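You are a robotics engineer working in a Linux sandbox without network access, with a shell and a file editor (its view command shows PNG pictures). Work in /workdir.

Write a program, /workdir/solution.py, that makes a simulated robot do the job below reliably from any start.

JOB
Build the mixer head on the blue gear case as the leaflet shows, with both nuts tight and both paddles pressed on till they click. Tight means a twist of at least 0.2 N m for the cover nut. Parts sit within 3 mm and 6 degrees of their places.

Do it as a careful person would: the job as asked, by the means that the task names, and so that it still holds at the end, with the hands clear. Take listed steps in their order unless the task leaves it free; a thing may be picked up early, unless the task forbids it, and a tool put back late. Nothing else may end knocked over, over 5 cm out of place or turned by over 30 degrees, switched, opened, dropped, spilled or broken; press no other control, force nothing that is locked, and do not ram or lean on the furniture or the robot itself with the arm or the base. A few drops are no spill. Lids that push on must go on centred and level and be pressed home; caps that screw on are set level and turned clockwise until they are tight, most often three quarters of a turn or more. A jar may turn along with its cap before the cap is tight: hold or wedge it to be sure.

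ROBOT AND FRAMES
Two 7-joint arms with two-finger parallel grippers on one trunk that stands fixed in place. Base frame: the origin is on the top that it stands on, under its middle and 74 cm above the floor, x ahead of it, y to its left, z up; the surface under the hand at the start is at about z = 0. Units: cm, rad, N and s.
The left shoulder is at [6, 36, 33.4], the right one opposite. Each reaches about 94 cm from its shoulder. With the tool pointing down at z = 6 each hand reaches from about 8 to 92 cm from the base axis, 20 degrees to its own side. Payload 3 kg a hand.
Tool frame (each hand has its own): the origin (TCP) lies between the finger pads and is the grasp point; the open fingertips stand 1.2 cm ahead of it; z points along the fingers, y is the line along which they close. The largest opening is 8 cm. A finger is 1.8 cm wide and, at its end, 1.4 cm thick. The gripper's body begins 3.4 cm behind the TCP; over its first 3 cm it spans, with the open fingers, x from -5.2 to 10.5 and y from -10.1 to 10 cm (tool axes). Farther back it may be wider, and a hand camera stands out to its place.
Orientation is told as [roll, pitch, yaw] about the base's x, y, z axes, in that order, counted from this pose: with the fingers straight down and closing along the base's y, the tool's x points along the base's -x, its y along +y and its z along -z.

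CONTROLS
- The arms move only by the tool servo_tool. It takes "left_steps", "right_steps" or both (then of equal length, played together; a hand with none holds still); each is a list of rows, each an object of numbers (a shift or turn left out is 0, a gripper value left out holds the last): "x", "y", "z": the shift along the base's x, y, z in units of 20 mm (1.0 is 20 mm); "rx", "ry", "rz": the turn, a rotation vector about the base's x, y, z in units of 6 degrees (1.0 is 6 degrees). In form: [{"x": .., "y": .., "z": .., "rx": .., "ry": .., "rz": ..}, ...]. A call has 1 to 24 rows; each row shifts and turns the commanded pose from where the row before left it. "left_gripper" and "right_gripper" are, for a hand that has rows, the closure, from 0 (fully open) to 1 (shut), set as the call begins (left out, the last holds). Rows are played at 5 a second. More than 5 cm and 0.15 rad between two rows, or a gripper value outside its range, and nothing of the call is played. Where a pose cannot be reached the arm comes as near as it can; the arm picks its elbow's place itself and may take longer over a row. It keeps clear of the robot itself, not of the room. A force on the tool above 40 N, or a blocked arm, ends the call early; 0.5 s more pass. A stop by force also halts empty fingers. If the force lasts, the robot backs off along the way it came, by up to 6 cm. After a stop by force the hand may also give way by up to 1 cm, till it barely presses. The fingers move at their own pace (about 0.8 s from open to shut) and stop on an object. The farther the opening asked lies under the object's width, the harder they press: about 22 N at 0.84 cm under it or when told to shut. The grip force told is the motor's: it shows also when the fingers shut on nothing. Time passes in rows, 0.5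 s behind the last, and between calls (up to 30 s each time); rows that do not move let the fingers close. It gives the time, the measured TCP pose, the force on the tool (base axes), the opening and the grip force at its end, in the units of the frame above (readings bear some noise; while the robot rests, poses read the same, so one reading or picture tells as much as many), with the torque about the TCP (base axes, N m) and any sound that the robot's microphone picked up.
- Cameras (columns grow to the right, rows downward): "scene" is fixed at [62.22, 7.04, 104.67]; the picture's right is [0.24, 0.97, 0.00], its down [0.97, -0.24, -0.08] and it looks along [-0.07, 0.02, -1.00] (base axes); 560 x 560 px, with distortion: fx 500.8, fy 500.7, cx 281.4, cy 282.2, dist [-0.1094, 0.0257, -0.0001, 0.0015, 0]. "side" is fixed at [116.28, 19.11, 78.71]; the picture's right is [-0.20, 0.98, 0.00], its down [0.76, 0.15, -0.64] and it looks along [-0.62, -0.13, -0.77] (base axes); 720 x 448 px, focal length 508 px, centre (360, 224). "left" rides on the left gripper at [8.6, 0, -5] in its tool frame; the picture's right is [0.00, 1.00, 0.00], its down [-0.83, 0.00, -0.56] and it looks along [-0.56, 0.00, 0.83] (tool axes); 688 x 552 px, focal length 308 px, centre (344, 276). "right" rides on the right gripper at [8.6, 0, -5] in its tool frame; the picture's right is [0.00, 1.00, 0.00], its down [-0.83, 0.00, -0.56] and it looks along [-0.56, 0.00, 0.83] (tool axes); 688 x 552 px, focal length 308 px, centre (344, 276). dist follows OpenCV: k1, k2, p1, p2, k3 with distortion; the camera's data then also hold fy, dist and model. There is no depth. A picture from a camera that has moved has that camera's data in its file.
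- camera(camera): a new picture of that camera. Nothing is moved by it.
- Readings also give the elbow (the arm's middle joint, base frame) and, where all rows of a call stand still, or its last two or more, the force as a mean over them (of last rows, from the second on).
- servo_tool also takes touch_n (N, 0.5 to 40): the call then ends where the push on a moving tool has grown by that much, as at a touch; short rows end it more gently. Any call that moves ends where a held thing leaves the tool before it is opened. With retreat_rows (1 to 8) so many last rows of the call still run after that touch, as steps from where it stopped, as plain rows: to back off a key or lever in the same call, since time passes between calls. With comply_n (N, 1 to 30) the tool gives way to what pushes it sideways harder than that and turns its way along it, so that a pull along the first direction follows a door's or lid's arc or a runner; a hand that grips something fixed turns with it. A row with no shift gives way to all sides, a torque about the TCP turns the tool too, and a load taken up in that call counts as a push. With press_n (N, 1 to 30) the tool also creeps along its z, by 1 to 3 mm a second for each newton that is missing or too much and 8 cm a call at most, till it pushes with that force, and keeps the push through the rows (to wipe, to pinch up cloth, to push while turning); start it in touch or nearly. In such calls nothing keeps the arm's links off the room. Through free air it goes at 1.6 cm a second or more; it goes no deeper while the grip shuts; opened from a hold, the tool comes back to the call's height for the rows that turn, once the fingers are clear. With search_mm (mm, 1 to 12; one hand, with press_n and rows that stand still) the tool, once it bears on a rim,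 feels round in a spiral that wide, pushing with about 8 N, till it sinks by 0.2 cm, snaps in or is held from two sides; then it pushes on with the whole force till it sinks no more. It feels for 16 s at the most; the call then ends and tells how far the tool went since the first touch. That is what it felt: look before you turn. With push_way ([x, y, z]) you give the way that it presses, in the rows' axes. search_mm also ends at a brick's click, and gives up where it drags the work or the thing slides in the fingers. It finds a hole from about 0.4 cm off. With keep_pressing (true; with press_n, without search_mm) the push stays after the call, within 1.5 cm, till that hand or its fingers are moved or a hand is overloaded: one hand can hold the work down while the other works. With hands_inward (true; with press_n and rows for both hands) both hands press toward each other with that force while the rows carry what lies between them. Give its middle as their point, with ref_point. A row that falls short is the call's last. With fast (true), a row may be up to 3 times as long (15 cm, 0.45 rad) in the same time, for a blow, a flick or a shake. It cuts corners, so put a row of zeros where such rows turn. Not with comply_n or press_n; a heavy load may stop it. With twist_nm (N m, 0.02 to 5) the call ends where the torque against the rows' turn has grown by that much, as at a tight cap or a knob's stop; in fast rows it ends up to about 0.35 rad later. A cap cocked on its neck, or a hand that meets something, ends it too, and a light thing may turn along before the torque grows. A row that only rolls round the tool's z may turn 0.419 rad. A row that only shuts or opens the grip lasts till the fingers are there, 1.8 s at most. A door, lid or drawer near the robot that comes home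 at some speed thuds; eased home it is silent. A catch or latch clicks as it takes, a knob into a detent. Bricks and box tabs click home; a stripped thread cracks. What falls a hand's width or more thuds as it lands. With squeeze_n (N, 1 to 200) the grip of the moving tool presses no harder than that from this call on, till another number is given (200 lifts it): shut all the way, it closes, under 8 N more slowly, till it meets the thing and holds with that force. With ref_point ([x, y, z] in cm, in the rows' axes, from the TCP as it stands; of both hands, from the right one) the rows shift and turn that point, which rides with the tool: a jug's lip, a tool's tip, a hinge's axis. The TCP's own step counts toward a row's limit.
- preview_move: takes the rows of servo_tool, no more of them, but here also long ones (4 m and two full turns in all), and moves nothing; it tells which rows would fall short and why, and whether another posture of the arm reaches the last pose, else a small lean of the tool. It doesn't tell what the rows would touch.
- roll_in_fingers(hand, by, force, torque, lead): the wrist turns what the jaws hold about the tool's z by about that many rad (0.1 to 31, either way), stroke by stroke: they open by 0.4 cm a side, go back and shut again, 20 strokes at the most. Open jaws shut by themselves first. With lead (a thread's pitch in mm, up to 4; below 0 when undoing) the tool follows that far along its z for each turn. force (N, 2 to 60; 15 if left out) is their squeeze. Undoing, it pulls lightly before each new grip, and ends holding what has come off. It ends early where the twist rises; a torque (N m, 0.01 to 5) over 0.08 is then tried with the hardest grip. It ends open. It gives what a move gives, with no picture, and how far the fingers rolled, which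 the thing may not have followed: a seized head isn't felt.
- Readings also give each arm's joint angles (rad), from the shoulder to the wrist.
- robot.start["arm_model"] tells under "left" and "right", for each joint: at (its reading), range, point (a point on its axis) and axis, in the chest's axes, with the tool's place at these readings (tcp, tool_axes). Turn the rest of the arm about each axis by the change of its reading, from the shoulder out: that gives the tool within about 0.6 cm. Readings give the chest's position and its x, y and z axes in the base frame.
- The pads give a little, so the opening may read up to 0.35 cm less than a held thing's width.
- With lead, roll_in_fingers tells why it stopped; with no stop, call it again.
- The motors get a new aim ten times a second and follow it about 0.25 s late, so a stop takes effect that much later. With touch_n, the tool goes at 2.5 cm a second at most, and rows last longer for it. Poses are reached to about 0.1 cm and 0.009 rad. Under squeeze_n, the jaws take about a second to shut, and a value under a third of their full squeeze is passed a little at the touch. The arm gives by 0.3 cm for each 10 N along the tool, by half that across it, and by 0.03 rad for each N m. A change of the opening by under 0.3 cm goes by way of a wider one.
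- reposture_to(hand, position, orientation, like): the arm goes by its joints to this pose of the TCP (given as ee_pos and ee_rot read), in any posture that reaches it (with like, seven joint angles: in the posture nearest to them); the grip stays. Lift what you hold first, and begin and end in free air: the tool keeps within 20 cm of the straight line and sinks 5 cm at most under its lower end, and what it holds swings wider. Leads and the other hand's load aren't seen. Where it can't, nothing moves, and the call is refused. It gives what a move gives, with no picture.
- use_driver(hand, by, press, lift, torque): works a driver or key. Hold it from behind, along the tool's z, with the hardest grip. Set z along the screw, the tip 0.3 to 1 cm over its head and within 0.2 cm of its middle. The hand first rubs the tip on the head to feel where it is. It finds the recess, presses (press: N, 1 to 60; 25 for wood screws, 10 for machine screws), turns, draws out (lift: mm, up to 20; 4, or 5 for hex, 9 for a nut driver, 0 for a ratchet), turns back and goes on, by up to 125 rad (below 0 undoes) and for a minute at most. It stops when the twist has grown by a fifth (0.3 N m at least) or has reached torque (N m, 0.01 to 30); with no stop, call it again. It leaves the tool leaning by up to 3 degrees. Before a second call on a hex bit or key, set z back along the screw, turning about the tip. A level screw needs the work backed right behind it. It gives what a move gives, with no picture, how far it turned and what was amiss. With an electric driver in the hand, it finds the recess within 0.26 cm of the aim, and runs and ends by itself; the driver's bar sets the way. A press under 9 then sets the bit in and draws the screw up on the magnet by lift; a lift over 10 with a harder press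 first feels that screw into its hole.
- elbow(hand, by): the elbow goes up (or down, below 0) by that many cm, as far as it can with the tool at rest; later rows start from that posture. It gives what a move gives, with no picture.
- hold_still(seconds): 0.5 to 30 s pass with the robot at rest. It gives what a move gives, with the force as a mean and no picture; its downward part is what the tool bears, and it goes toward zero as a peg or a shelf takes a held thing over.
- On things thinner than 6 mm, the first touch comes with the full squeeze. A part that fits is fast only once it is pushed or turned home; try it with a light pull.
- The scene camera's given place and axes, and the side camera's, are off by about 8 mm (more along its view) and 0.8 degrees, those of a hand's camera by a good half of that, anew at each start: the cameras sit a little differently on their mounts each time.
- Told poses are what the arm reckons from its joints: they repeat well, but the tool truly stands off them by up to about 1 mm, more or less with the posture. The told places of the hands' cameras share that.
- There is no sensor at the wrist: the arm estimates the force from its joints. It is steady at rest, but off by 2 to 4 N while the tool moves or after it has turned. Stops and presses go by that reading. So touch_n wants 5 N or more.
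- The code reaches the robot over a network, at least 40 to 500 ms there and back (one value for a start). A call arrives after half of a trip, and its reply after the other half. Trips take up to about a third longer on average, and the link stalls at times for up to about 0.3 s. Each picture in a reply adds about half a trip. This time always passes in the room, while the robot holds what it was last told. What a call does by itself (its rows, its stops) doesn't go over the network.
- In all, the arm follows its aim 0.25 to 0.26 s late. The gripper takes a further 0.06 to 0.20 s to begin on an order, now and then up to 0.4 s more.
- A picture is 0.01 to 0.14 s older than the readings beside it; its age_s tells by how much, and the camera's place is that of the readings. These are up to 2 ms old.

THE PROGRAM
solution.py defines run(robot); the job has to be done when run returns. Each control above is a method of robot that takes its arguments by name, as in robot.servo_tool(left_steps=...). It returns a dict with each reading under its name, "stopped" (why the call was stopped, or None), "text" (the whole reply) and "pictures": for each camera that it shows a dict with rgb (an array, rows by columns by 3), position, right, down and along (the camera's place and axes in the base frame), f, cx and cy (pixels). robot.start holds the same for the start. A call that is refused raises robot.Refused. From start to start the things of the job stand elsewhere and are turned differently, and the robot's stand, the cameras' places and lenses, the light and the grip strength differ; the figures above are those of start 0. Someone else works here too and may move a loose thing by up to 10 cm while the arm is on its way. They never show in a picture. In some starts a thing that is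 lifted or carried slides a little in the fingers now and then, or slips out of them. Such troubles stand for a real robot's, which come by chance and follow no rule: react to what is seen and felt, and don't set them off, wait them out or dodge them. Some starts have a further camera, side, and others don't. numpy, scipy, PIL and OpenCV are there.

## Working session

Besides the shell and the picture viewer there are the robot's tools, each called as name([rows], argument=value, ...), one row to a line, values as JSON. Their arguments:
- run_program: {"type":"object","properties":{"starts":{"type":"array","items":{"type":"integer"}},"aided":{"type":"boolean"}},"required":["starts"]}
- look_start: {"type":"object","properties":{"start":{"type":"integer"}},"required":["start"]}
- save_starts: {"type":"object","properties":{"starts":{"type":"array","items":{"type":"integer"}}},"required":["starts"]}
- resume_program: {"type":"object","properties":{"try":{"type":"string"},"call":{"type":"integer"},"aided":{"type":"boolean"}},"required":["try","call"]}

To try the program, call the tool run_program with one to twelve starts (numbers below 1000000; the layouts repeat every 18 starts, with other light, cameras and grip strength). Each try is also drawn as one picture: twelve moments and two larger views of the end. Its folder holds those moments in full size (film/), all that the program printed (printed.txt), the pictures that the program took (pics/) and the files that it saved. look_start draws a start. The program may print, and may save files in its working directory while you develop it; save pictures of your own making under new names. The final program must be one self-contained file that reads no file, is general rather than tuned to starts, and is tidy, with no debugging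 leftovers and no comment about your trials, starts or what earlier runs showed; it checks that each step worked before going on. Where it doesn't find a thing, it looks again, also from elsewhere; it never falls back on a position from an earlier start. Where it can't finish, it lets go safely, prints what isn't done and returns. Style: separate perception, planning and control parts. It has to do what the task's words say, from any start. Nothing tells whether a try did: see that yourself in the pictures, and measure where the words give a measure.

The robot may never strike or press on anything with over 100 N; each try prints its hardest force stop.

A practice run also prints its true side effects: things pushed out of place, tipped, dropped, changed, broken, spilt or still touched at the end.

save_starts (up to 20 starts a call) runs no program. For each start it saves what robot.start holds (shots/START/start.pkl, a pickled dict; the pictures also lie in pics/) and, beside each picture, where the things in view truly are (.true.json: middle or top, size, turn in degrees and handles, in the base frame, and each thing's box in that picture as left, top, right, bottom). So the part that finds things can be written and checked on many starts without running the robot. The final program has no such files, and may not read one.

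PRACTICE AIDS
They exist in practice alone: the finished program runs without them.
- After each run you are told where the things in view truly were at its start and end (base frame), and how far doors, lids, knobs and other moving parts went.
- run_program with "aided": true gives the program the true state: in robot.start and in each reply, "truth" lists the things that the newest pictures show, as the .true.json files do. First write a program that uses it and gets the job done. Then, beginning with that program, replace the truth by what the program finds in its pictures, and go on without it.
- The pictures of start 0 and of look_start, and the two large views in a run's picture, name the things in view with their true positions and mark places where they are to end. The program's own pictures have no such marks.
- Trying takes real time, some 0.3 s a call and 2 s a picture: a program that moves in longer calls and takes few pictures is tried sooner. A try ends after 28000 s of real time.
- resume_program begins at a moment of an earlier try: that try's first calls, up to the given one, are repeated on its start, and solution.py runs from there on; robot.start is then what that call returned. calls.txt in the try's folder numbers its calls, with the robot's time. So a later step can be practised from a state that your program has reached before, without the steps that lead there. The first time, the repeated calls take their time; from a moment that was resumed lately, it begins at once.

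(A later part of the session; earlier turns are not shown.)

```bash
cd /workdir && cat src/25_kinds.py src/40_finder.py src/45_track.py src/70_control.py
```

```text
@dataclass(frozen=True)
class Grip:
    """A way to hold a part. The fingers close level, `width` apart, about a point `offset` from the part's axis."""
    width: float
    tip: float                      # height of the fingertips over the part's foot
    spins: tuple = ()               # turns of the closing line from the part's y axis; any, if none is listed
    offset: float = 0.0
    askew: float = 0.0              # the opening needed on top, if the part first has to turn flat between the fingers
    use: str = "fit"                # to "fit" a part, to "move" it, to "right" a fallen one or to "fetch" that out anyhow


@dataclass(frozen=True, eq=False)
class Kind:
    """A sort of part: how it looks, how it is held and where on the case it belongs."""
    name: str
    shape: Shape
    hues: tuple                     # how much red and blue outweigh green, against the table's grey
    lightness: tuple = (-3, 3)      # its range, as a logarithm against the table's
    period: float = 0.0             # the turn after which it looks the same again; 0 if it is round
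    tumbles: tuple = ()             # tilts at which it can come to rest, other than upright
    teeter: float = 0.1             # the tilt from which it surely tips back onto its foot
    grips: tuple = ()
    seats: tuple = ()
    short: float = 0.0              # how far above its seat the hand can bring it straight down
    entry: float = 0.0              # how far above its seat it first meets what it goes on


@dataclass(eq=False)
class Part(Thing):
    """One part. While a hand holds it by `grip`, its pose is told in the tool frame."""
    kind: Kind = None
    grip: Grip = None
    fitted: bool = False


def seats(places, height, yaw=0.0):
    return tuple(upright(*place, height, yaw) for place in places)


TOOTH = TURN / TEETH
MIDDLE = [(0.0, 0.0)]
ACROSS, ALONG = (0, np.pi), (TURN / 4, -TURN / 4)
ASKEW = tuple(side + turn for side in ACROSS for turn in (-0.6, -0.3, 0.3, 0.6))


def rescue_grips(width, tips, narrowest, widest):
    return *[Grip(width, tip, use="right") for tip in tips], Grip(narrowest, 0, askew=widest - narrowest, use="fetch")


BUSHES = Kind("bronze bush", BUSH, (0.42, -0.68), tumbles=(1.89, np.pi), teeter=0.65,
              grips=(Grip(1.36, 0.56), *rescue_grips(2.12, (-0.3, -0.75, -1.2), 1.36, 2.3)),
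              seats=seats(PINS, 3.0), entry=1.4)
SUN_GEAR = Kind("sun gear", SUN, (0.03, 0.04), (-3, -0.7), TOOTH, tumbles=(1.93,), teeter=0.65,
                grips=(Grip(1.8, 1.5), Grip(1.8, 2.5, use="move"), *rescue_grips(3.48, (-0.3,), 1.8, 4.4)),
                seats=seats(MIDDLE, 3.3), entry=1.6)
PLANETS = Kind("planet gear", PLANET, (0.04, 0), (-0.8, 3), TOOTH, tumbles=(1.8,), teeter=0.5,
               grips=(Grip(1.6, 2.2), Grip(1.6, 3.6), *rescue_grips(3.48, (-0.3,), 1.6, 6.0)),
               seats=seats(PINS, 3.3, TOOTH / 2), entry=1.25)
SEALING_RING = Kind("sealing ring", RING, (0.08, -0.05), teeter=0.2,
                    grips=(Grip(0.6, 0.25, offset=6.285),), seats=seats(MIDDLE, 4.2), entry=0.8, short=0.55)
GEAR_COVER = Kind("gear cover", COVER, (0.06, 0), period=np.pi, teeter=0.2,
                  grips=(Grip(2.8, 1.0),), seats=seats(MIDDLE, 5.0), entry=3.8)
NUTS = Kind("cover nut", NUT, (0.24, -0.77), tumbles=(TURN / 4, np.pi), teeter=0.5,
            grips=(Grip(2.3, 0.7), *rescue_grips(2.3, (0.2, -0.4), 1.8, 2.8)),
            seats=seats(STUDS, 5.84), entry=0.96, short=0.7)
SEALS = Kind("shaft seal", SEAL, (0.6, -0.19), tumbles=(TURN / 4,), teeter=0.8,
             grips=(Grip(2.45, 0.15), *rescue_grips(2.45, (-0.45, -1.0), 0.9, 2.6)),
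             seats=seats(PINS, 5.84), entry=2.96)
PADDLES = Kind("mixing paddle", PADDLE, (0.03, -0.05), period=np.pi, tumbles=(1.73,),
               grips=(Grip(0.58, 5.7, ACROSS), Grip(4.58, 4.3, ALONG, use="move"), Grip(0.58, 5.7, ASKEW, askew=2, use="move"),
                      Grip(2.26, 0.0, use="move"), *rescue_grips(0, (), 0.58, 7.3)),
               seats=seats(PINS, 7.2, TOOTH / 2), entry=1.6)
PADDLE_HOLDER = Kind("paddle holder", HOLDER, (-0.3, -0.18), period=np.pi)
STEPS = (BUSHES, SUN_GEAR, PLANETS, SEALING_RING, GEAR_COVER, NUTS, SEALS, PADDLES)


def resting(shape, point, tilt, yaw):
    """The pose of the shape with its middle over the point and its lowest edge level with it."""
    axes = rotation(yaw * Z) @ rotation(tilt * X)
    return make_pose(point - axes @ shape.middle * (1, 1, 0) - (shape.skin @ axes[2]).min() * Z, axes)


def colours_at(points, views, screens=()):
    """The hues and the lightness that the pictures show at the points."""
    samples = [np.zeros((1, 3))]
    for view in views:
        samples.append(view.colours(view.index(view.project(points[view.sees(points, screens)]))))
    return np.vstack(samples)


def colour_match(kind, colours):
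    """From 0 to 1, how well each colour suits the kind, be it paled by glare or deepened by shade."""
    hues, lightness, expected = colours[..., :2], colours[..., 2], np.array(kind.hues)
    strength = np.clip(hues @ expected / (expected @ expected), 0.45, 1.6)
    off_hue = np.maximum(0, norm(hues - strength[..., None] * expected) - 0.08) / 0.15
    return 1 / (1 + off_hue ** 2 + (lightness - np.clip(lightness, *kind.lightness)) ** 2)


def likeness(kind, pose, views, screens=()):
    """From 0 to 1, how well edges and colour bear out a part of that kind at that pose."""
    flesh = apply(pose, kind.shape.flesh)
    in_sight = max([view.sees(flesh, screens).mean() for view in views], default=0)
    colour = np.median(colours_at(flesh, views, screens), 0)
    return support(kind.shape, pose, views, screens) * colour_match(kind, colour) * min(1, in_sight / 0.5)


def best_views(views, point, screens, count=3):
    """Close views of the point from different sides."""
    around = point + grid((-1.5, 1.5), (-1.5, 1.5), (1, 3))
    merits = np.array([view.sees(around, screens).mean() ** 3 / norm(view.eye - point) for view in views])
    sights, chosen = unit([view.eye - point for view in views]), []
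    while len(chosen) < count and merits.max() > 0.002:
        chosen.append(views[merits.argmax()])
        merits *= np.minimum(1, norm(sights - sights[merits.argmax()]) / 0.6) ** 0.5
    return chosen


def levels_near(point, things):
    """The heights of the surfaces round a point, on which something could lie."""
    probes = point * (1, 1, 0) + grid((-1.2, 0, 1.2), (-1.2, 0, 1.2), np.arange(0.05, 9, 0.1))
    solid = np.any([thing.distance(probes) < 0 for thing in things], 0)
    tops, counts = np.unique(np.max(((probes[:, 2] + 0.05) * solid).reshape(9, -1), 1), return_counts=True)
    return tops[counts >= min(3, counts.max())]


class Finder:
    """Finds parts within an area, in pictures of the hand cameras."""
    CELL = 0.25
    BEYOND_DOUBT, SURE, LIKELY = 0.6, 0.48, 0.38

    def __init__(self, views, area, known):
        self.views, self.known = views, list(known)
        self.corner = area.min(0) * (1, 1, 0) - (8, 8, 0)
        self.size = np.ceil(np.ptp(area, axis=0)[:2] + 16).astype(int)
        cells = self.cells(self.CELL, 0)
        self.inside = cKDTree(area[:, :2]).query(cells[..., :2], distance_upper_bound=3)[0] < 3
        self.inside &= np.all([thing.distance(cells + 2 * Z) > 0 for thing in known if thing.berth], 0)
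        self.map = np.max([self.edge_map(height + 0.4) for height in np.unique(area[:, 2])], 0)

    def cells(self, width, height):
        xs, ys = (np.arange(width / 2, length, width) for length in self.size)
        return self.corner + grid(xs, ys, [height]).reshape(len(xs), len(ys), 3)

    def edge_map(self, height):
        """For each cell of the level plane at that height, how far the pictures agree that there are edges."""
        fine, coarse = self.cells(self.CELL, height), self.cells(1, height).reshape(-1, 3)
        sums, weights = np.zeros((2, *fine.shape[:2]))
        for view in self.views:
            distances = norm(coarse - view.eye)
            weight = (view.sees(coarse, self.known) * (distances < 48) / distances ** 2).reshape(self.size)
            if weight.any():
                weight = cv2.resize(weight, fine.shape[1::-1], interpolation=cv2.INTER_NEAREST)
                edges = cv2.dilate(view.busy(), np.ones((3, 3)))[view.index(view.project(fine))]
                sums += weight * np.log(cv2.GaussianBlur(edges, (0, 0), 1.2) + 0.03)
                weights += weight
        return (np.exp(sums / (weights + 1e-12)) * (weights > 0)).astype(np.float32)

    def drawing(self, shape, pose, corner, size, width):
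        """The shape's edges from above, as an image like the map."""
        image = np.zeros(size, np.float32)
        points = apply(pose, shape.visible_edges(apply(inverse(pose), pose[:3, 3] + (1, 1, 500)), self.CELL)[0])
        for cell in ((points - corner) / self.CELL).astype(int):
            cv2.circle(image, cell[1::-1].tolist(), round(width / 2 / self.CELL), 1, -1)
        return image

    def peaks(self, image, least):
        """The points at which the image is highest, and their cells, best first."""
        tops = (image >= cv2.dilate(image, np.ones((7, 7)))) & (image > least) & self.inside
        cells = np.argwhere(tops)[np.argsort(-image[tops])]
        return [(self.corner + np.append((cell + 0.5) * self.CELL, 0), tuple(cell)) for cell in cells]

    def fit(self, kind, poses, radius, views):
        """The likeness of the best fit near these poses, and the part there."""
        pose, score = best_match(kind.shape, poses, radius, 0.25, views, self.known)
        if score < 0.5:
            return 0.0, None
        loose = 0.3 if tilt_of(pose) > 0.1 else 0.02
        doubts = [0.3, 0.3, 0.05 + loose, loose / 4, loose / 4, 0.15 if kind.period or loose > 0.1 else 0]
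        pose = refine(kind.shape, pose, views, doubts, (4, 3, 2, 1.5), self.known)
        part, score = Part(kind.shape, pose, kind=kind), likeness(kind, pose, views, self.known)
        if loose > 0.1 and score > 0.3:
            part.pose, score = max((pose, score), locate(part, views, self.known, 0.5), key=lambda fit: fit[1])
        return (0.0, None) if self.clashes(part) else (score, part)

    def find_large(self, kind):
        yaws, side = np.arange(0, kind.period + 0.01, 0.12), int(2 * kind.shape.span / self.CELL) // 2 * 2 + 9
        patterns = [self.drawing(kind.shape, upright(0, 0, 0, yaw), -side * self.CELL / 2, (side, side), 0.5) for yaw in yaws]
        matches = np.array([cv2.filter2D(self.map, -1, (p - p.mean() / 2) / p.sum()) for p in patterns])
        fits = [(0.0, None)]
        for point, cell in self.peaks(matches.max(0), 0.2)[:6]:
            yaw, views = yaws[matches[(..., *cell)].argmax()], best_views(self.views, point, self.known)
            poses = [upright(*point[:2], level, yaw + turn) for turn in ((-0.1, 0, 0.1) if kind.period else (0,))
                     for level in levels_near(point, self.known)]
            fits.append(self.fit(kind, poses, 0.75, views))
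        return max(fits, key=lambda fit: fit[0])

    def fit_small(self, kinds, point, stance):
        """The best fit at the point among parts that are "upright", "at rest" on a level surface or "propped" anyhow."""
        levels = levels_near(point, self.known)
        views, fits = best_views(self.views, point + levels.max() * Z, self.known), [(0.0, None)]
        colours = colours_at(point + grid(*[np.linspace(-1.2, 1.2, 7)] * 2, levels + 0.6), views, self.known)
        for kind in [kind for kind in dict.fromkeys(kinds) if np.mean(colour_match(kind, colours) > 0.8) > 0.06]:
            for tilt in {"upright": [0], "at rest": [0, *kind.tumbles], "propped": np.arange(0.2, 3, 0.2)}[stance]:
                lying = 0 < tilt < np.pi
                yaws = np.arange(0, TURN if lying else kind.period - 0.01 if kind.period else 0.01,
                                 0.2 if lying or kind.period > 1 else 0.1)
                poses = [resting(kind.shape, point + level * Z, tilt, yaw) for yaw in yaws for level in levels]
                fits.append(self.fit(kind, poses, 1 + kind.shape.span * (0.4 if lying else 0.2), views))
        return max(fits, key=lambda fit: fit[0])

    def clashes(self, part):
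        flesh = apply(part.pose, part.shape.flesh)
        return any(np.mean(thing.distance(flesh) < 0.1) > 0.25 for thing in self.known)

    def spots(self):
        """Places with edges, those first that no known thing accounts for."""
        explained = np.max([self.drawing(thing.shape, thing.pose, self.corner, self.map.shape, 1.5) for thing in self.known], 0)
        unexplained = cv2.GaussianBlur(self.map * (1 - 0.6 * explained), (0, 0), 0.75 / self.CELL)
        return [point for point, _ in self.peaks(unexplained, 0.22)[:60]]

    def find(self, kinds):
        """As many parts of these kinds as there are to be seen. A kind is listed once for each part that is sought."""
        wanted, found, doubtful = list(kinds), [], []

        def offer(score, part, least):
            if part is not None and part.kind in wanted and not self.clashes(part):
                if score < least:
                    doubtful.append((score, part))
                    return
                part.pose = settled(part, self.known)
                wanted.remove(part.kind)
                found.append(part)
                self.known.append(part)

        for kind in [kind for kind in wanted if kind.shape.span > 6]:
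            offer(*self.find_large(kind), self.LIKELY)
        clear, faint = np.split(np.reshape(self.spots(), (-1, 3)), [len(kinds) + 3])
        for spots, stance in ((clear, "upright"), (clear, "at rest"), (faint, "upright"), (faint, "at rest"), (clear, "propped")):
            for point in spots:
                small = [kind for kind in wanted if kind.shape.span < 6]
                taken = any(thing.shape.span < 6 and norm((thing.middle - point)[:2]) < 1.7 for thing in self.known)
                if small and not taken:
                    offer(*self.fit_small(small, point, stance), self.BEYOND_DOUBT if stance == "upright" else self.SURE)
        for score, part in sorted(doubtful, key=lambda fit: -fit[0]):
            offer(score, part, self.LIKELY)
        return found


def locate(part, views, screens, radius):
    """The pose of a part that rests about where it was last seen, and its likeness there."""
    kind, lying = part.kind, np.sin(tilt_of(part.pose)) > 0.04
    loose = 0.1 * (lying and len(views) > 1)
    across = unit(np.cross(part.pose[:3, 2], Z))
    poses = [moved(part.pose, rise * Z, turn * Z + tilt * across, part.middle) for turn, tilt, rise in
             grid(either_way(0.2 * bool(kind.period or lying), 0.1), either_way(loose, 0.05), either_way(2 * loose, 0.1))]
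    pose, _ = best_match(part.shape, poses, radius, max(0.08, radius / 10), views, screens)
    doubts = [0.3, 0.3, loose, loose / 3, loose / 3, 0.15 * (len(poses) > 1)]
    pose = refine(part.shape, pose, views, doubts, (4, 3, 2, 1.5, 1.5), screens)
    return pose, likeness(kind, pose, views, screens)


def settled(part, things):
    """The pose of a part that was seen about upright, set level on the surface under it."""
    levels = levels_near(part.middle, things)
    level = levels[np.abs(levels - part.pose[2, 3]).argmin()]
    if tilt_of(part.pose) > 0.06 or abs(level - part.pose[2, 3]) > 0.4:
        return part.pose
    return resting(part.shape, np.append(part.middle[:2], level), 0, yaw_of(part.pose))


def pose_in_hand(load, view, screens):
    """The pose in the tool frame of a part that is still held as it was gripped, and its support in the picture."""
    spin = 0.06 * bool(load.kind.period)
    poses = [view.tool @ load.pose @ upright(0, 0, 0, turn) for turn in either_way(spin, 0.03)]
    shifts = grid(either_way(0.12, 0.04), either_way(0.21, 0.03), [0]) @ view.tool[:3, :3].T
    pose, _ = search(load.shape, poses, shifts, [view], 0, screens)
    pose = refine(load.shape, pose, [view], [0.1, 0.1, 0, 0.01, 0, spin], (3, 2, 1.5, 1.5), screens, view.tool)
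    return inverse(view.tool) @ pose, support(load.shape, pose, [view], screens)


def pose_after_slide(load, view):
    """The pose in the tool frame of a part that may have slid and turned between the fingers, and its support."""
    fits, to_fingertips = [], FINGER_TIP - 0.3 - apply(load.pose, load.shape.skin)[:, 2].min()
    for swing, slide, drop, coarseness in ((0.36, 0.9, 1.2, 1), (np.pi, 1.4, 3.5, 2)):
        droops, step = either_way(0.16 * (load.kind is SEALING_RING), 0.02 * coarseness), 0.06 * coarseness
        turns = grid(droops, either_way(swing, 0.04 * coarseness), [0])
        drops = np.arange(0.3 - slide, np.clip(to_fingertips, 0.6, drop), step)
        shifts = grid(either_way(slide, step), either_way(0.1, 0.1), drops) @ view.tool[:3, :3].T
        pose, _ = search(load.shape, view.tool @ make_pose(axes=rotation(turns)) @ load.pose, shifts, [view], 0.8 * step)
        pose = refine(load.shape, pose, [view], [0.3, 0.1, 0.3, 0.03, 0.1, 0.08 * bool(load.kind.period)], frame=view.tool)
        fits.append((inverse(view.tool) @ pose, support(load.shape, pose, [view])))
        if fits[-1][1] > 0.45:
            break
    return max(fits, key=lambda fit: fit[1])


def displacement(things, view, screens):
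    """How far the things, taken as one, seem shifted in the picture. The arm's reckoning is off by that much."""
    def placer(thing):
        return lambda shift: inverse(view.pose) @ moved(thing.pose, shift)

    terms = [(view, thing.shape, placer(thing), [other for other in (*things, *screens) if other is not thing])
             for thing in things]
    return adjust(terms, [0.08, 0.08, 0.04], (4, 3, 2, 1.5, 1.5))


def on_seat(kind, seat, views, screens):
    """The pose of a part that has been put on its seat, however far down it got, and its support there."""
    tilts = either_way(0.06 * (kind.shape.span > 6), 0.02)
    turns = grid(tilts, tilts, either_way(0.2 * (bool(kind.period) and len(tilts) == 1), 0.05))
    shifts = grid([0], [0], np.arange(-0.06, kind.entry + 0.2, 0.06))
    pose, _ = search(kind.shape, [moved(seat, turn=turn) for turn in turns], shifts, views, 0.04, screens)
    doubts = [0.03, 0.03, 0.2, 0.01, 0.01, 0.1 * bool(kind.period)]
    pose = refine(kind.shape, pose, views, doubts, (3, 2, 1.5, 1.5), screens)
    return pose, support(kind.shape, pose, views, screens)


# ======================================================================================================================
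# Control
# ======================================================================================================================

class Setback(Exception):
    """A step didn't work out. It may if it is tried anew."""


class NoWay(Setback):
    """The arm found no route and has stayed in free air."""


class Link:
    """The robot, with its newest readings and the sounds that it has heard."""

    def __init__(self, robot):
        self.robot = robot
        self.readings = dict(robot.start)
        self.sounds = []

    def call(self, control, **arguments):
        try:
            reply = getattr(self.robot, control)(**arguments)
        except self.robot.Refused as refusal:
            raise Setback(f"{control} was refused: {refusal}") from refusal
        self.readings.update(reply)
        if "heard" in reply:
            self.sounds.append(str(reply["heard"]))
        return reply

    def view(self, camera):
        return View(self.call("camera", camera=camera)["pictures"][camera])


class Arm:
    """One arm with its gripper and camera. `aim` is the pose that the rows sent so far have commanded."""
    MOST_ROWS = 24

    def __init__(self, link, name):
        self.link, self.name = link, name
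        chest = make_pose(link.readings["chest position"], np.transpose(link.readings["chest axes"]))
        self.chain = Chain(link.readings["arm_model"][name], chest)
        self.aim = self.pose
        self.camera_shift = apply(self.pose, CAMERA) - link.view(name).eye
        self.mount = None
        self.load = None

    def read(self, name):
        return np.array(self.link.readings[f"{self.name}_{name}"], float)

    @property
    def pose(self):
        return make_pose(self.read("ee_pos"), Rotation.from_euler("xyz", self.read("ee_rot")).as_matrix() @ TOOL_DOWN)

    @property
    def place(self):
        return self.chain.place_of(self.aim)

    @property
    def opening(self):
        return float(self.read("gripper_width"))

    @property
    def holds(self):
        return self.load is not None and self.opening > self.load.grip.width - 0.4

    def look(self):
        """A picture of the hand's camera, whose told place is shifted to agree with the tool's."""
        view = self.link.view(self.name)
        view.told, view.tool = moved(view.told, self.camera_shift), self.pose
        view.pose = view.told if self.mount is None else view.told @ self.mount
        view.screens = [Thing(fingers(round(self.opening, 1)), self.pose)]
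        return view

    def rows(self, poses):
        steps = [np.concatenate(difference(a, b)) for a, b in zip([self.aim, *poses], poses)]
        units = np.repeat([2, np.radians(6)], 3)
        return {f"{self.name}_steps": [dict(zip(("x", "y", "z", "rx", "ry", "rz"), (s / units).tolist())) for s in steps]}

    def play(self, poses, opening=None, **options):
        """Goes through the poses, one a row. Tells whether it was stopped by the touch or twist that was asked for."""
        if opening is not None:
            options[f"{self.name}_gripper"] = float(np.clip(1 - opening / FULL_OPENING, 0, 1))
        for batch in np.array_split(np.array(poses), -(-len(poses) // self.MOST_ROWS)):
            reply = self.link.call("servo_tool", **self.rows(batch), **options)
            stop = reply["stopped"] or ("a pose was out of reach" if "out of reach" in reply["text"] else "")
            if "row's line" in stop:
                row = norm((batch - self.pose)[:, :3, 3]).argmin()
                way = unit(difference([self.aim, *batch][row], batch[row])[0])
                self.aim = moved(batch[row], way * (way @ difference(batch[row], self.pose)[0]))
            else:
                self.aim = self.pose if stop else batch[-1]
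            if "asked" in stop:
                return True
            if stop:
                raise Setback(f"the {self.name} arm didn't get through ({stop})")
        return False

    def eased(self, corners, stride, turn=0.14):
        """Poses along the legs between places, with a soft start and stop on each."""
        poses = []
        for a, b in zip(corners, corners[1:]):
            strides = max(norm(b[:3] - a[:3]) / stride, (norm(b[3:5] - a[3:5]) + abs(b[5] - a[5])) / turn)
            if strides > 1e-6:
                paces = np.r_[0.3, 0.7, np.ones(int(strides) - 1), 0.7, 0.3] if strides > 1 else np.ones(2)
                poses.extend(tool_pose(a + np.outer(np.cumsum(paces) / paces.sum(), b - a)))
        return poses or [self.aim]

    def follow(self, corners, stride=4.5, **options):
        """Goes through free air by way of these places."""
        self.play(self.eased([self.place, *corners], stride), **options)
        self.aim = moved(self.aim, *[0.25 * off for off in difference(self.aim, self.pose)])

    def go(self, pose, **options):
        self.follow([self.chain.place_of(pose)], **options)

    def in_reach(self, corners):
        """Asks the robot itself whether it can go by way of these places."""
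        legs = zip([self.place, *corners], corners)
        places = np.vstack([np.linspace(a, b, min(5, int(effort(b - a) / 12) + 2))[1:] for a, b in legs])
        return "fall short" not in self.link.call("preview_move", **self.rows(tool_pose(places)))["text"]

    def reposture(self):
        """Brings the elbow back to its usual place."""
        postures, _ = usual_postures(self.chain, self.place[None])
        self.link.call("reposture_to", hand=self.name, position=self.read("ee_pos").tolist(),
                       orientation=self.read("ee_rot").tolist(), like=postures[0].tolist())
        self.aim = self.pose

    def route_to(self, goal, things, opening=None, onward=(), by_model=True):
        filling = hand_balls(self.opening, self.load)
        if opening is not None:
            filling = np.vstack([filling, finger_balls(opening)])
        posture = self.read("joint angles") if by_model else None
        routes = find_routes(self.chain, posture, self.place, goal, filling, things, onward)
        return next((list(route[1:]) for route in routes if self.in_reach([*route[1:], *onward])), None)

    def travel(self, goal, things, onward=(), opening=None):
        """Goes round the things to a place, in a posture from which it can go on through the `onward` places."""
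        stride = 4.5 if self.load is None else 3.0
        route = self.route_to(goal, things, opening, onward)
        if not route:
            bearing = np.clip(self.chain.bearing(goal), -0.8, 0.8)
            open_air = np.r_[self.chain.shoulder + 50 * heading(bearing) + 6 * Z, 0, 0, bearing + self.chain.middle_yaw]
            detour = self.route_to(open_air, things) or self.route_to(open_air, things, by_model=False)
            if detour:
                self.follow(detour, stride)
                self.reposture()
                route = self.route_to(goal, things, opening, onward)
        if not route:
            raise NoWay(f"the {self.name} arm finds no way to {np.round(goal[:3])}")
        self.follow(route, stride, opening=opening)

    def set_fingers(self, opening):
        self.play([self.aim], opening)
        for _ in range(3):
            before = self.opening
            if abs(before - opening) < 0.15 or self.read("grip_force") > 10:
                break
            self.play([self.aim] * 2)
            if abs(self.opening - before) < 0.03:
                break

    def feel(self, shift, force, stride=0.25):
        """Moves till the push has grown by `force`, or by the whole shift. Tells whether it touched."""
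        count = int(norm(shift) / stride) + 1
        return self.play([moved(self.aim, shift * (i + 1) / count) for i in range(count)], touch_n=force)

    def wriggle(self, radius, twist, depth):
        """Bears down and circles ever wider, twisting to and fro, to let a part find its way in."""
        centre = self.aim
        about = centre[:3, 3] if self.load is None else (centre @ self.load.pose)[:3, 3]
        circling = [moved(centre, radius * min(1, 0.3 + i / 12) * heading(i * TURN / 8) - depth * Z,
                          twist * np.sin(i * TURN / 5) * Z, about) for i in range(17)]
        self.play([moved(centre, -depth * Z), *circling, moved(centre, -depth * Z)], touch_n=25)
```

```bash
cd /workdir && cat src/35_search.py dev/t9.py dev/sum.sh dev/stress.py; cat dev/lib.py | head -120
```

```text
def search(shape, poses, shifts, views, slack, screens=()):
    """Of all poses at all shifts, the one whose edges meet the pictures' best, give or take `slack`, and its score."""
    hits, counts = np.zeros((len(poses), len(shifts))), np.zeros((len(poses), 1))
    middle = apply(poses[0], shape.middle)
    for view in views:
        to_camera = inverse(view.pose)
        scale = view.focal[0] / norm(view.eye - middle)
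        responses = view.responses(int(np.clip(slack * scale + 0.5, 0, 5)))
        offsets = (shifts @ view.pose[:3, :3]).T[..., None].astype(np.float32)
        samples = np.vstack([apply(pose, shape.flesh[:30]) for pose in poses])
        in_the_way = [screen for screen in screens if screen.hides(samples, view.eye).any()]
        for i, pose in enumerate(poses):
            outline = view.outline(shape, to_camera @ pose, max(2.5, shape.span * scale / 10), in_the_way)
            x, y, depth = apply(to_camera @ pose, outline.points).T[:, None].astype(np.float32) + offsets
            column, row = (np.clip(side / depth * float(focal) + float(centre + 0.5), 0, int(size) - 1).astype(np.int32)
                           for side, focal, centre, size in zip((x, y), view.focal, view.centre, view.size))
            hits[i] += responses[view.direction(outline.normals), row, column].sum(1) / 255
            counts[i] += len(outline.points)
    scores = hits / (counts + 10)
    pose, shift = np.unravel_index(scores.argmax(), scores.shape)
    return moved(poses[pose], shifts[shift]), scores.max()


def best_match(shape, poses, radius, step, views, screens=()):
    """The best of the poses when each may shift level by up to `radius`, and its score."""
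    shifts = grid(either_way(radius, step), either_way(radius, step), [0])
    return search(shape, poses, shifts[norm(shifts) <= radius + step / 2], views, step / 2, screens)


def find_blue(view):
    """Where the picture shows a blue patch as large as the case, or None."""
    xs, ys = np.arange(10, 95, 0.5), np.arange(-60, 60, 0.5)
    points = grid(xs, ys, [3.5])
    pixels = view.project(points)
    blue = np.clip((view.colours(view.index(pixels)) @ (-0.5, 1, 0) - 0.1) / 0.15, 0, 1) * view.shows(pixels)
    kernel = cv2.getStructuringElement(cv2.MORPH_ELLIPSE, (27, 27)).astype(float)
    filling = cv2.filter2D(blue.reshape(len(xs), len(ys)), -1, kernel / kernel.sum())
    return points[filling.argmax()] * (1, 1, 0) if filling.max() > 0.4 else None


def find_leaflet(view, case):
    """The pose of the printed board that faces the case, or None."""
    def on_board(across, up):
        return grid(across, up, [0]) @ np.array([[21, 0, 0], [0, 15.4, 26.5], [0, 0, 0]]) - 9.65 * Y

    wide, high = np.linspace(-0.95, 0.95, 16), np.linspace(0.03, 0.97, 12)
    rims = [on_board(wide, [0]), on_board(wide, [1]), on_board([-1], high), on_board([1], high)]
    face = on_board(wide[1::2], high[1::2])
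    red, blue, lightness = np.moveaxis(view.colours(...), -1, 0)
    paper = cv2.dilate(((red > blue + 0.12) & (lightness > 0)).astype(np.uint8), np.ones((7, 7), np.uint8))
    printed = cv2.dilate(view.busy(), np.ones((13, 13), np.uint8))
    responses = view.responses(4)
    best, found = 0.4, None
    for yaw in np.arange(0, TURN, 0.04):
        axes = rotation(yaw * Z)
        places = case + grid(np.arange(-30, 30, 1.2), np.arange(18, 50, 1.2), [0]) @ axes.T
        tallies = []
        for points in (*rims, face):
            pixels = view.project(places[:, None] + points @ axes.T)
            shown, index = view.shows(pixels), view.index(pixels)
            direction = view.direction((pixels[:, -1:] - pixels[:, :1])[..., ::-1] * (1, -1))
            marks = paper[index] * printed[index] if points is face else (responses[(direction, *index)] / 255) ** 2
            tallies.append(np.mean(np.where(shown, marks, 0.4), 1))
        scores = np.sqrt(np.mean(tallies[:4], 0) * tallies[4])
        if scores.max() > best:
            best, found = scores.max(), make_pose(places[scores.argmax()], axes)
    return None if found is None else refine(BOARD, found, [view], [1, 1, 0, 0, 0, 0.05], (7, 5, 3))


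def fit_case(pose, view):
    """The case as a camera sees it whose true place isn't known yet."""
    sight = apply(pose, CASE.middle) - view.eye
    poses = [moved(pose, share * sight) for share in np.arange(-0.08, 0.09, 0.01)]
    pose, _ = best_match(PLATED_CASE, poses, 1.2, 0.15, [view])
    fits = [refine(PLATED_CASE, moved(pose, share * sight), [view], [0.5, 0.5, 0.6, 0.01, 0.01, 0.04])
            for share in (-0.015, 0, 0.015)]
    return max(fits, key=lambda fit: support(PLATED_CASE, fit, [view]))


def find_case(near, view):
    """The pose of the case from one close picture, or None."""
    pose, _ = best_match(PLATED_CASE, [upright(*near[:2], 0, yaw) for yaw in np.arange(0, np.pi, 0.06)], 6, 0.4, [view])
    fits = [fit_case(pose @ upright(0, 0, 0, turn), view) for turn in (0, TURN / 4)]
    best = max(fits, key=lambda fit: support(PLATED_CASE, fit, [view]))
    return best if support(CASE, best, [view]) > 0.4 else None


def calibrate(views, case, mount_doubts, case_doubts):
    """How a camera truly sits on its mount, and the pose of the case, from pictures of the case."""
    def mount_of(values):
        return make_pose(values[:3], rotation(values[3:6]))

    def case_of(values):
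        return upright(*(case[:2, 3] + values[6:8]), 0, yaw_of(case) + values[8])

    def placer(view):
        return lambda values: inverse(view.told @ mount_of(values)) @ case_of(values)

    def misfits(shares):
        return np.r_[shares, np.ravel([apply(placer(view)(shares * doubts), CASE.skin) - apply(fit, CASE.skin)
                                       for view, fit in zip(views, fits)])]

    doubts = np.r_[mount_doubts, case_doubts]
    fits = [inverse(view.pose) @ fit_case(best_match(PLATED_CASE, [case], 5, 0.4, [view])[0], view) for view in views]
    rough = least_squares(misfits, np.zeros(9), loss="soft_l1").x * doubts
    values = adjust([(view, CASE, placer(view), ()) for view in views], doubts, (4, 3, 2, 1.5, 1.5, 1.5), rough)
    return mount_of(values), case_of(values)
exec(open('/workdir/dev/lib.py').read())
def note(*a): pass
# t9.py RUN call ... : rescue plans for the fallen parts as found
def rescue(b,p):
    A=Assembler(b); o=[]; t=time.time(); k=p.kind
    for i in range(5):
        pl=A.handler.plan_to_table(p)
        if pl is None: o.append('**NONE %s'%p.middle.round()); break
        P,c=A.handler.spots(p,p.middle).choices(pl.arm.chain,pl.grasp.load(p)); P=P[c.argmin()]; g=pl.grasp
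        o.append(f'[{p.middle[:2].round()} {pl.arm.name[0]} {g.grip.use} {g.grip.width}/{g.grip.tip} lean {np.degrees(g.lean):.0f} c{g.cost:.0f}/{pl.cost:.0f} tilt {tilt_of(P):.2f}]'); p.pose=at_rest(k,P)
        if stands(p): break
    return '%s %.0fs '%(k.name,time.time()-t)+' '.join(o)
if __name__=='__main__':
  for run,n in zip(sys.argv[1::2],map(int,sys.argv[2::2])):
    L=loadlog(run); b=bench_at(L,n); a=n
    while 'search_for_missing' in L['log'][a-1]['where']: a-=1
    V=[viewof(L,e) for e in L['log'][max(a,n-26):n] if e['pictures']]
    b.parts=[p for p in b.parts if stands(p)]; b.survey=lambda *a: V
    t=time.time(); n0=len(b.parts); b.search_for_missing(); print(run,'search %.0fs'%(time.time()-t),[k.name for k in b.missing()])
    for p in b.parts[n0:]:
        print('  ',p.middle,'tilt %.2f'%tilt_of(p.pose),'like %.2f'%likeness(p.kind,p.pose,best_views(V,p.middle,b.things(p)),b.things(p)),rescue(b,p),flush=True)
#!/bin/bash
cd /workdir; for d in runs/$1_start*; do echo "== $d $(grep -c PREVIEW $d/notes.txt) previews"; grep -E "SETBACK|STOP.*(limit|left the|block|reach)|searched|found|PLAN.*[0-9]$|CRASH|Gave|built|^calls|Error" $d/notes.txt | sed 's/; the commanded.*//; s/(the readings.*//' | cut -c1-170; done


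# ---- stress: drops
import os
DICE = np.random.default_rng(int.from_bytes(os.urandom(4), 'big'))
DROPPED = {}
CHANCE = 0.6
_follow = Arm.follow
def _clumsy(self, corners, stride=4.5, **options):
    import traceback
    names = [f.name for f in traceback.extract_stack()]
    if self.load is not None and names[-2] == 'travel' and 'fit' in names:
        key = (self.load.kind.name, sum(p.fitted for p in BENCH[0].parts))
        if key not in DROPPED:
            DROPPED[key] = DICE.random() < CHANCE
            if DROPPED[key]:
                poses = self.eased([self.place, *corners], stride)
                i = int(DICE.integers(1, len(poses)))
                self.play(poses[:i])
                note('INJECT', self.load.kind.name, (self.pose @ self.load.pose)[:3, 3])
                try: self.play((poses[i:] + poses[-1:] * 3)[:3], self.opening + 1.5)
                except Setback: pass
                self.load.grip = replace(self.load.grip, width=20)
                raise Setback('injected drop')
    _follow(self, corners, stride, **options)
Arm.follow = _clumsy
import sys,glob,pickle,time,os; sys.path.insert(0,'/workdir')
_src=''.join(open(f).read() for f in sorted(glob.glob('/workdir/src/*.py')))
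open('/tmp/all_src.py','w').write(_src)
exec(compile(_src,'/tmp/all_src.py','exec'))
from truth import truth
np.set_printoptions(suppress=True,precision=2,linewidth=200)
def start(i): return pickle.load(open(f'/workdir/shots/{i}/start.pkl','rb'))
def tiles(ims,cols):
    ims=list(ims)
    h=max(i.shape[0] for i in ims); w=max(i.shape[1] for i in ims)
    ims=[cv2.copyMakeBorder(i,0,h-i.shape[0],0,w-i.shape[1],cv2.BORDER_CONSTANT) for i in ims]
    while len(ims)%cols: ims.append(ims[0]*0)
    return np.vstack([np.hstack(ims[i:i+cols]) for i in range(0,len(ims),cols)])
def draw(v,items,s=4,pad=12,screens=(),rot=True,full=False):
    os_=[v.outline(sh,inverse(v.pose)@T,2.5,screens) for sh,T in items]
    px=np.vstack([o.pixels for o in os_]+[np.zeros((0,2))])
    if not len(px) and not full: return np.zeros((8,8,3),np.uint8)
    if full: lo=np.zeros(2,int); hi=v.size
    else: lo=np.maximum(px.min(0).astype(int)-pad,0); hi=np.minimum(px.max(0).astype(int)+pad,v.size)
    im=v.rgb[lo[1]:hi[1],lo[0]:hi[0],::-1]
    im=(255*(im/255.)**.7).astype(np.uint8)
    if s>20: s=s/max(im.shape)
    im=cv2.resize(im,None,fx=s,fy=s,interpolation=cv2.INTER_CUBIC if s>1 else cv2.INTER_AREA)
    for p in px:
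        q=((p-lo+.5)*s-.5).round().astype(int); im[q[1]:q[1]+1+(s>2),q[0]:q[0]+1+(s>2)]=(0,0,255)
    return im[::-1,::-1].copy() if rot else im
def fitdims(make,d0,items,reaches=(6,4,3,2,2,1.5,1.5,1.5),sig=.3,doubts=[0]*6,screens=()):
    """items: list of (pose, views); each pose gets its own correction"""
    d=np.array(d0,float); d0=d.copy(); poses=[p for p,_ in items]; n=len(d)
    for reach in reaches:
        A=[];b=[];w=[]
        sh=make(d); alts=[make(d+1e-6*e) for e in np.eye(n)]
        for k,(_,views) in enumerate(items):
          pose=poses[k]
          for v in views:
            C=inverse(v.pose)@pose; eye=inverse(C)[:3,3]; sp=.0913
            P,Tn=sh.edges(eye,sp); px=v.to_pixels(apply(C,P)); ok=~sh.hides(P,eye)&v.sees(apply(pose,P),screens)
            nn=unit(v.to_pixels(apply(C,P+.01*Tn))-px)[:,::-1]*(1,-1)
            off,cl=v.nearest_edges(Outline(P[ok],Tn[ok],px[ok],nn[ok]),reach)
            J=np.zeros((ok.sum(),n+6*len(items)))
            try:
                for j,a in enumerate(alts): J[:,j]=np.sum((v.to_pixels(apply(C,a.edges(eye,sp)[0]))-px)*nn,1)[ok]/1e-6
            except ValueError: continue
            for j,e in enumerate(np.eye(6)): J[:,n+6*k+j]=np.sum((v.project(apply(moved(pose,e[:3]*1e-6,e[3:]*1e-6),P))-px)*nn,1)[ok]/1e-6
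            A.append(J);b.append(off);w.append(cl)
        A=np.vstack(A);b=np.concatenate(b);cl=np.concatenate(w); st=np.zeros(A.shape[1])
        s=np.r_[np.ones(n)*sig,np.tile(np.maximum(doubts,1e-7),len(items))]
        for sc in (.6,.4,.3,.3):
            w=.2*cl**2/(1+((b-A@st)/(sc*reach))**2)**2
            st=np.linalg.solve((A.T*w)@A+np.diag(s**-2.),(A.T*w)@b-np.r_[(d-d0)/sig**2,np.zeros(6*len(items))])
        d+=st[:n]; poses=[moved(p,st[n+6*k:][:3],st[n+6*k+3:][:3]) for k,p in enumerate(poses)]
    print('dims',d.round(3).tolist(),'support',np.array([support(make(d),p,v,screens) for p,(_,v) in zip(poses,items)]))
    return d,poses
def toolof(rd,h): return make_pose(rd[h+'_ee_pos'],Rotation.from_euler('xyz',rd[h+'_ee_rot']).as_matrix()@TOOL_DOWN)
def loadlog(run):
    fs=glob.glob(f'/workdir/runs/{run}/log.seq')
    if fs:
        f=open(fs[0],'rb'); st=pickle.load(f); log=[]
        while True:
            try: log.append(pickle.load(f))
            except Exception: break
        return dict(start=st,log=log,**{k:log[-1]['state'][k] for k in ('mounts','shifts','case','leaflet')})
    return pickle.load(open(glob.glob(f'/workdir/runs/{run}/log.pkl')[0],'rb'))
def viewof(L,e):
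    (c,p),=e['pictures'].items(); v=View({**p,'rgb':cv2.imdecode(p['rgb'],1)}); v.cam=c; v.rd=e['readings']; v.where=e['where']; v.truth=e['truth']
    v.told=moved(v.told,L.get('shifts',{}).get(c,np.zeros(3)))
    v.pose=v.told@L.get('mounts',{}).get(c,np.eye(4))
    if c in('left','right'):
        v.tool=toolof(v.rd,c); v.screens=[Thing(fingers(round(v.rd[c+'_gripper_width'],1)),v.tool)]
    return v
def surveyed(s):
    L=loadlog(f'00[89]_start{s}' if isinstance(s,int) else s); V=[viewof(L,e) for e in L['log'] if e['pictures'] and 'get_to_know' in e['where']]
    fx=[Thing(TRUNK,make_pose(),.2),Thing(ARM_STAND,upright(6,36),.2),Thing(ARM_STAND,upright(6,-36),.2),Thing(PLATED_CASE,L['case']),Thing(LEAFLET,L['leaflet'],1.5)]
    return L,V,fx
class Replay:
    """plays a log back, whatever is asked"""
    class Refused(Exception): pass
    def __init__(self,L,stop=10**9): self.start=L['start']; self.log=L['log']; self.i=0; self.stop=min(stop,len(self.log))
    def __getattr__(self,name):
        def call(**k):
            if self.i>=self.stop: raise StopIteration
            e=self.log[self.i]; self.i+=1; assert e['control']==name,(self.i,name,e['control'])
            return {**e['readings'],'pictures':{c:{**p,'rgb':cv2.imdecode(p['rgb'],1)} for c,p in e['pictures'].items()}}
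        return call
KN={k.name:k for k in (*STEPS,PADDLE_HOLDER)}
def partof(name,pose,fitted=False): return Part(KN[name].shape,pose,kind=KN[name],fitted=fitted)
def true_pose(t):
    k=KN[t['name']]; return upright(*t['centre'][:2],(sum(t['foot_top_z'])+t['centre'][2])/3-k.shape.height/2,np.radians(t['yaw']))
def nearest_truth(e,part):
    c=[t for t in e['truth'] or [] if t['name']==part.kind.name]
    return min(c,key=lambda t:norm(np.array(t['centre'])-part.middle)) if c else None
def note(*a):
    if not isinstance(a[0],Bench): print(*a)
def bench_at(L,n):
    """the bench as it was after call n (state as logged with call n+1)"""
    class R:
        class Refused(Exception): pass
        start=L['start']
        def camera(self,camera): return self.start
        def preview_move(self,**k): return {'text':''}
    b=Bench(R()); s=L['log'][min(n,len(L['log'])-1)]['state']; b.link.readings.update(L['log'][n-1]['readings'])
    b.case=Thing(PLATED_CASE,s['case']); b.leaflet=Thing(LEAFLET,s['leaflet'],1.5); b.parts=[partof(*p) for p in s['parts']]
    for a in b.arms:
        a.mount=s['mounts'].get(a.name); a.camera_shift=s['shifts'][a.name]; a.aim=a.pose
        if s['loads'][a.name]: a.load=partof(*s['loads'][a.name]); a.load.grip=min(a.load.kind.grips,key=lambda g:abs(g.width-a.opening))
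    return b
```

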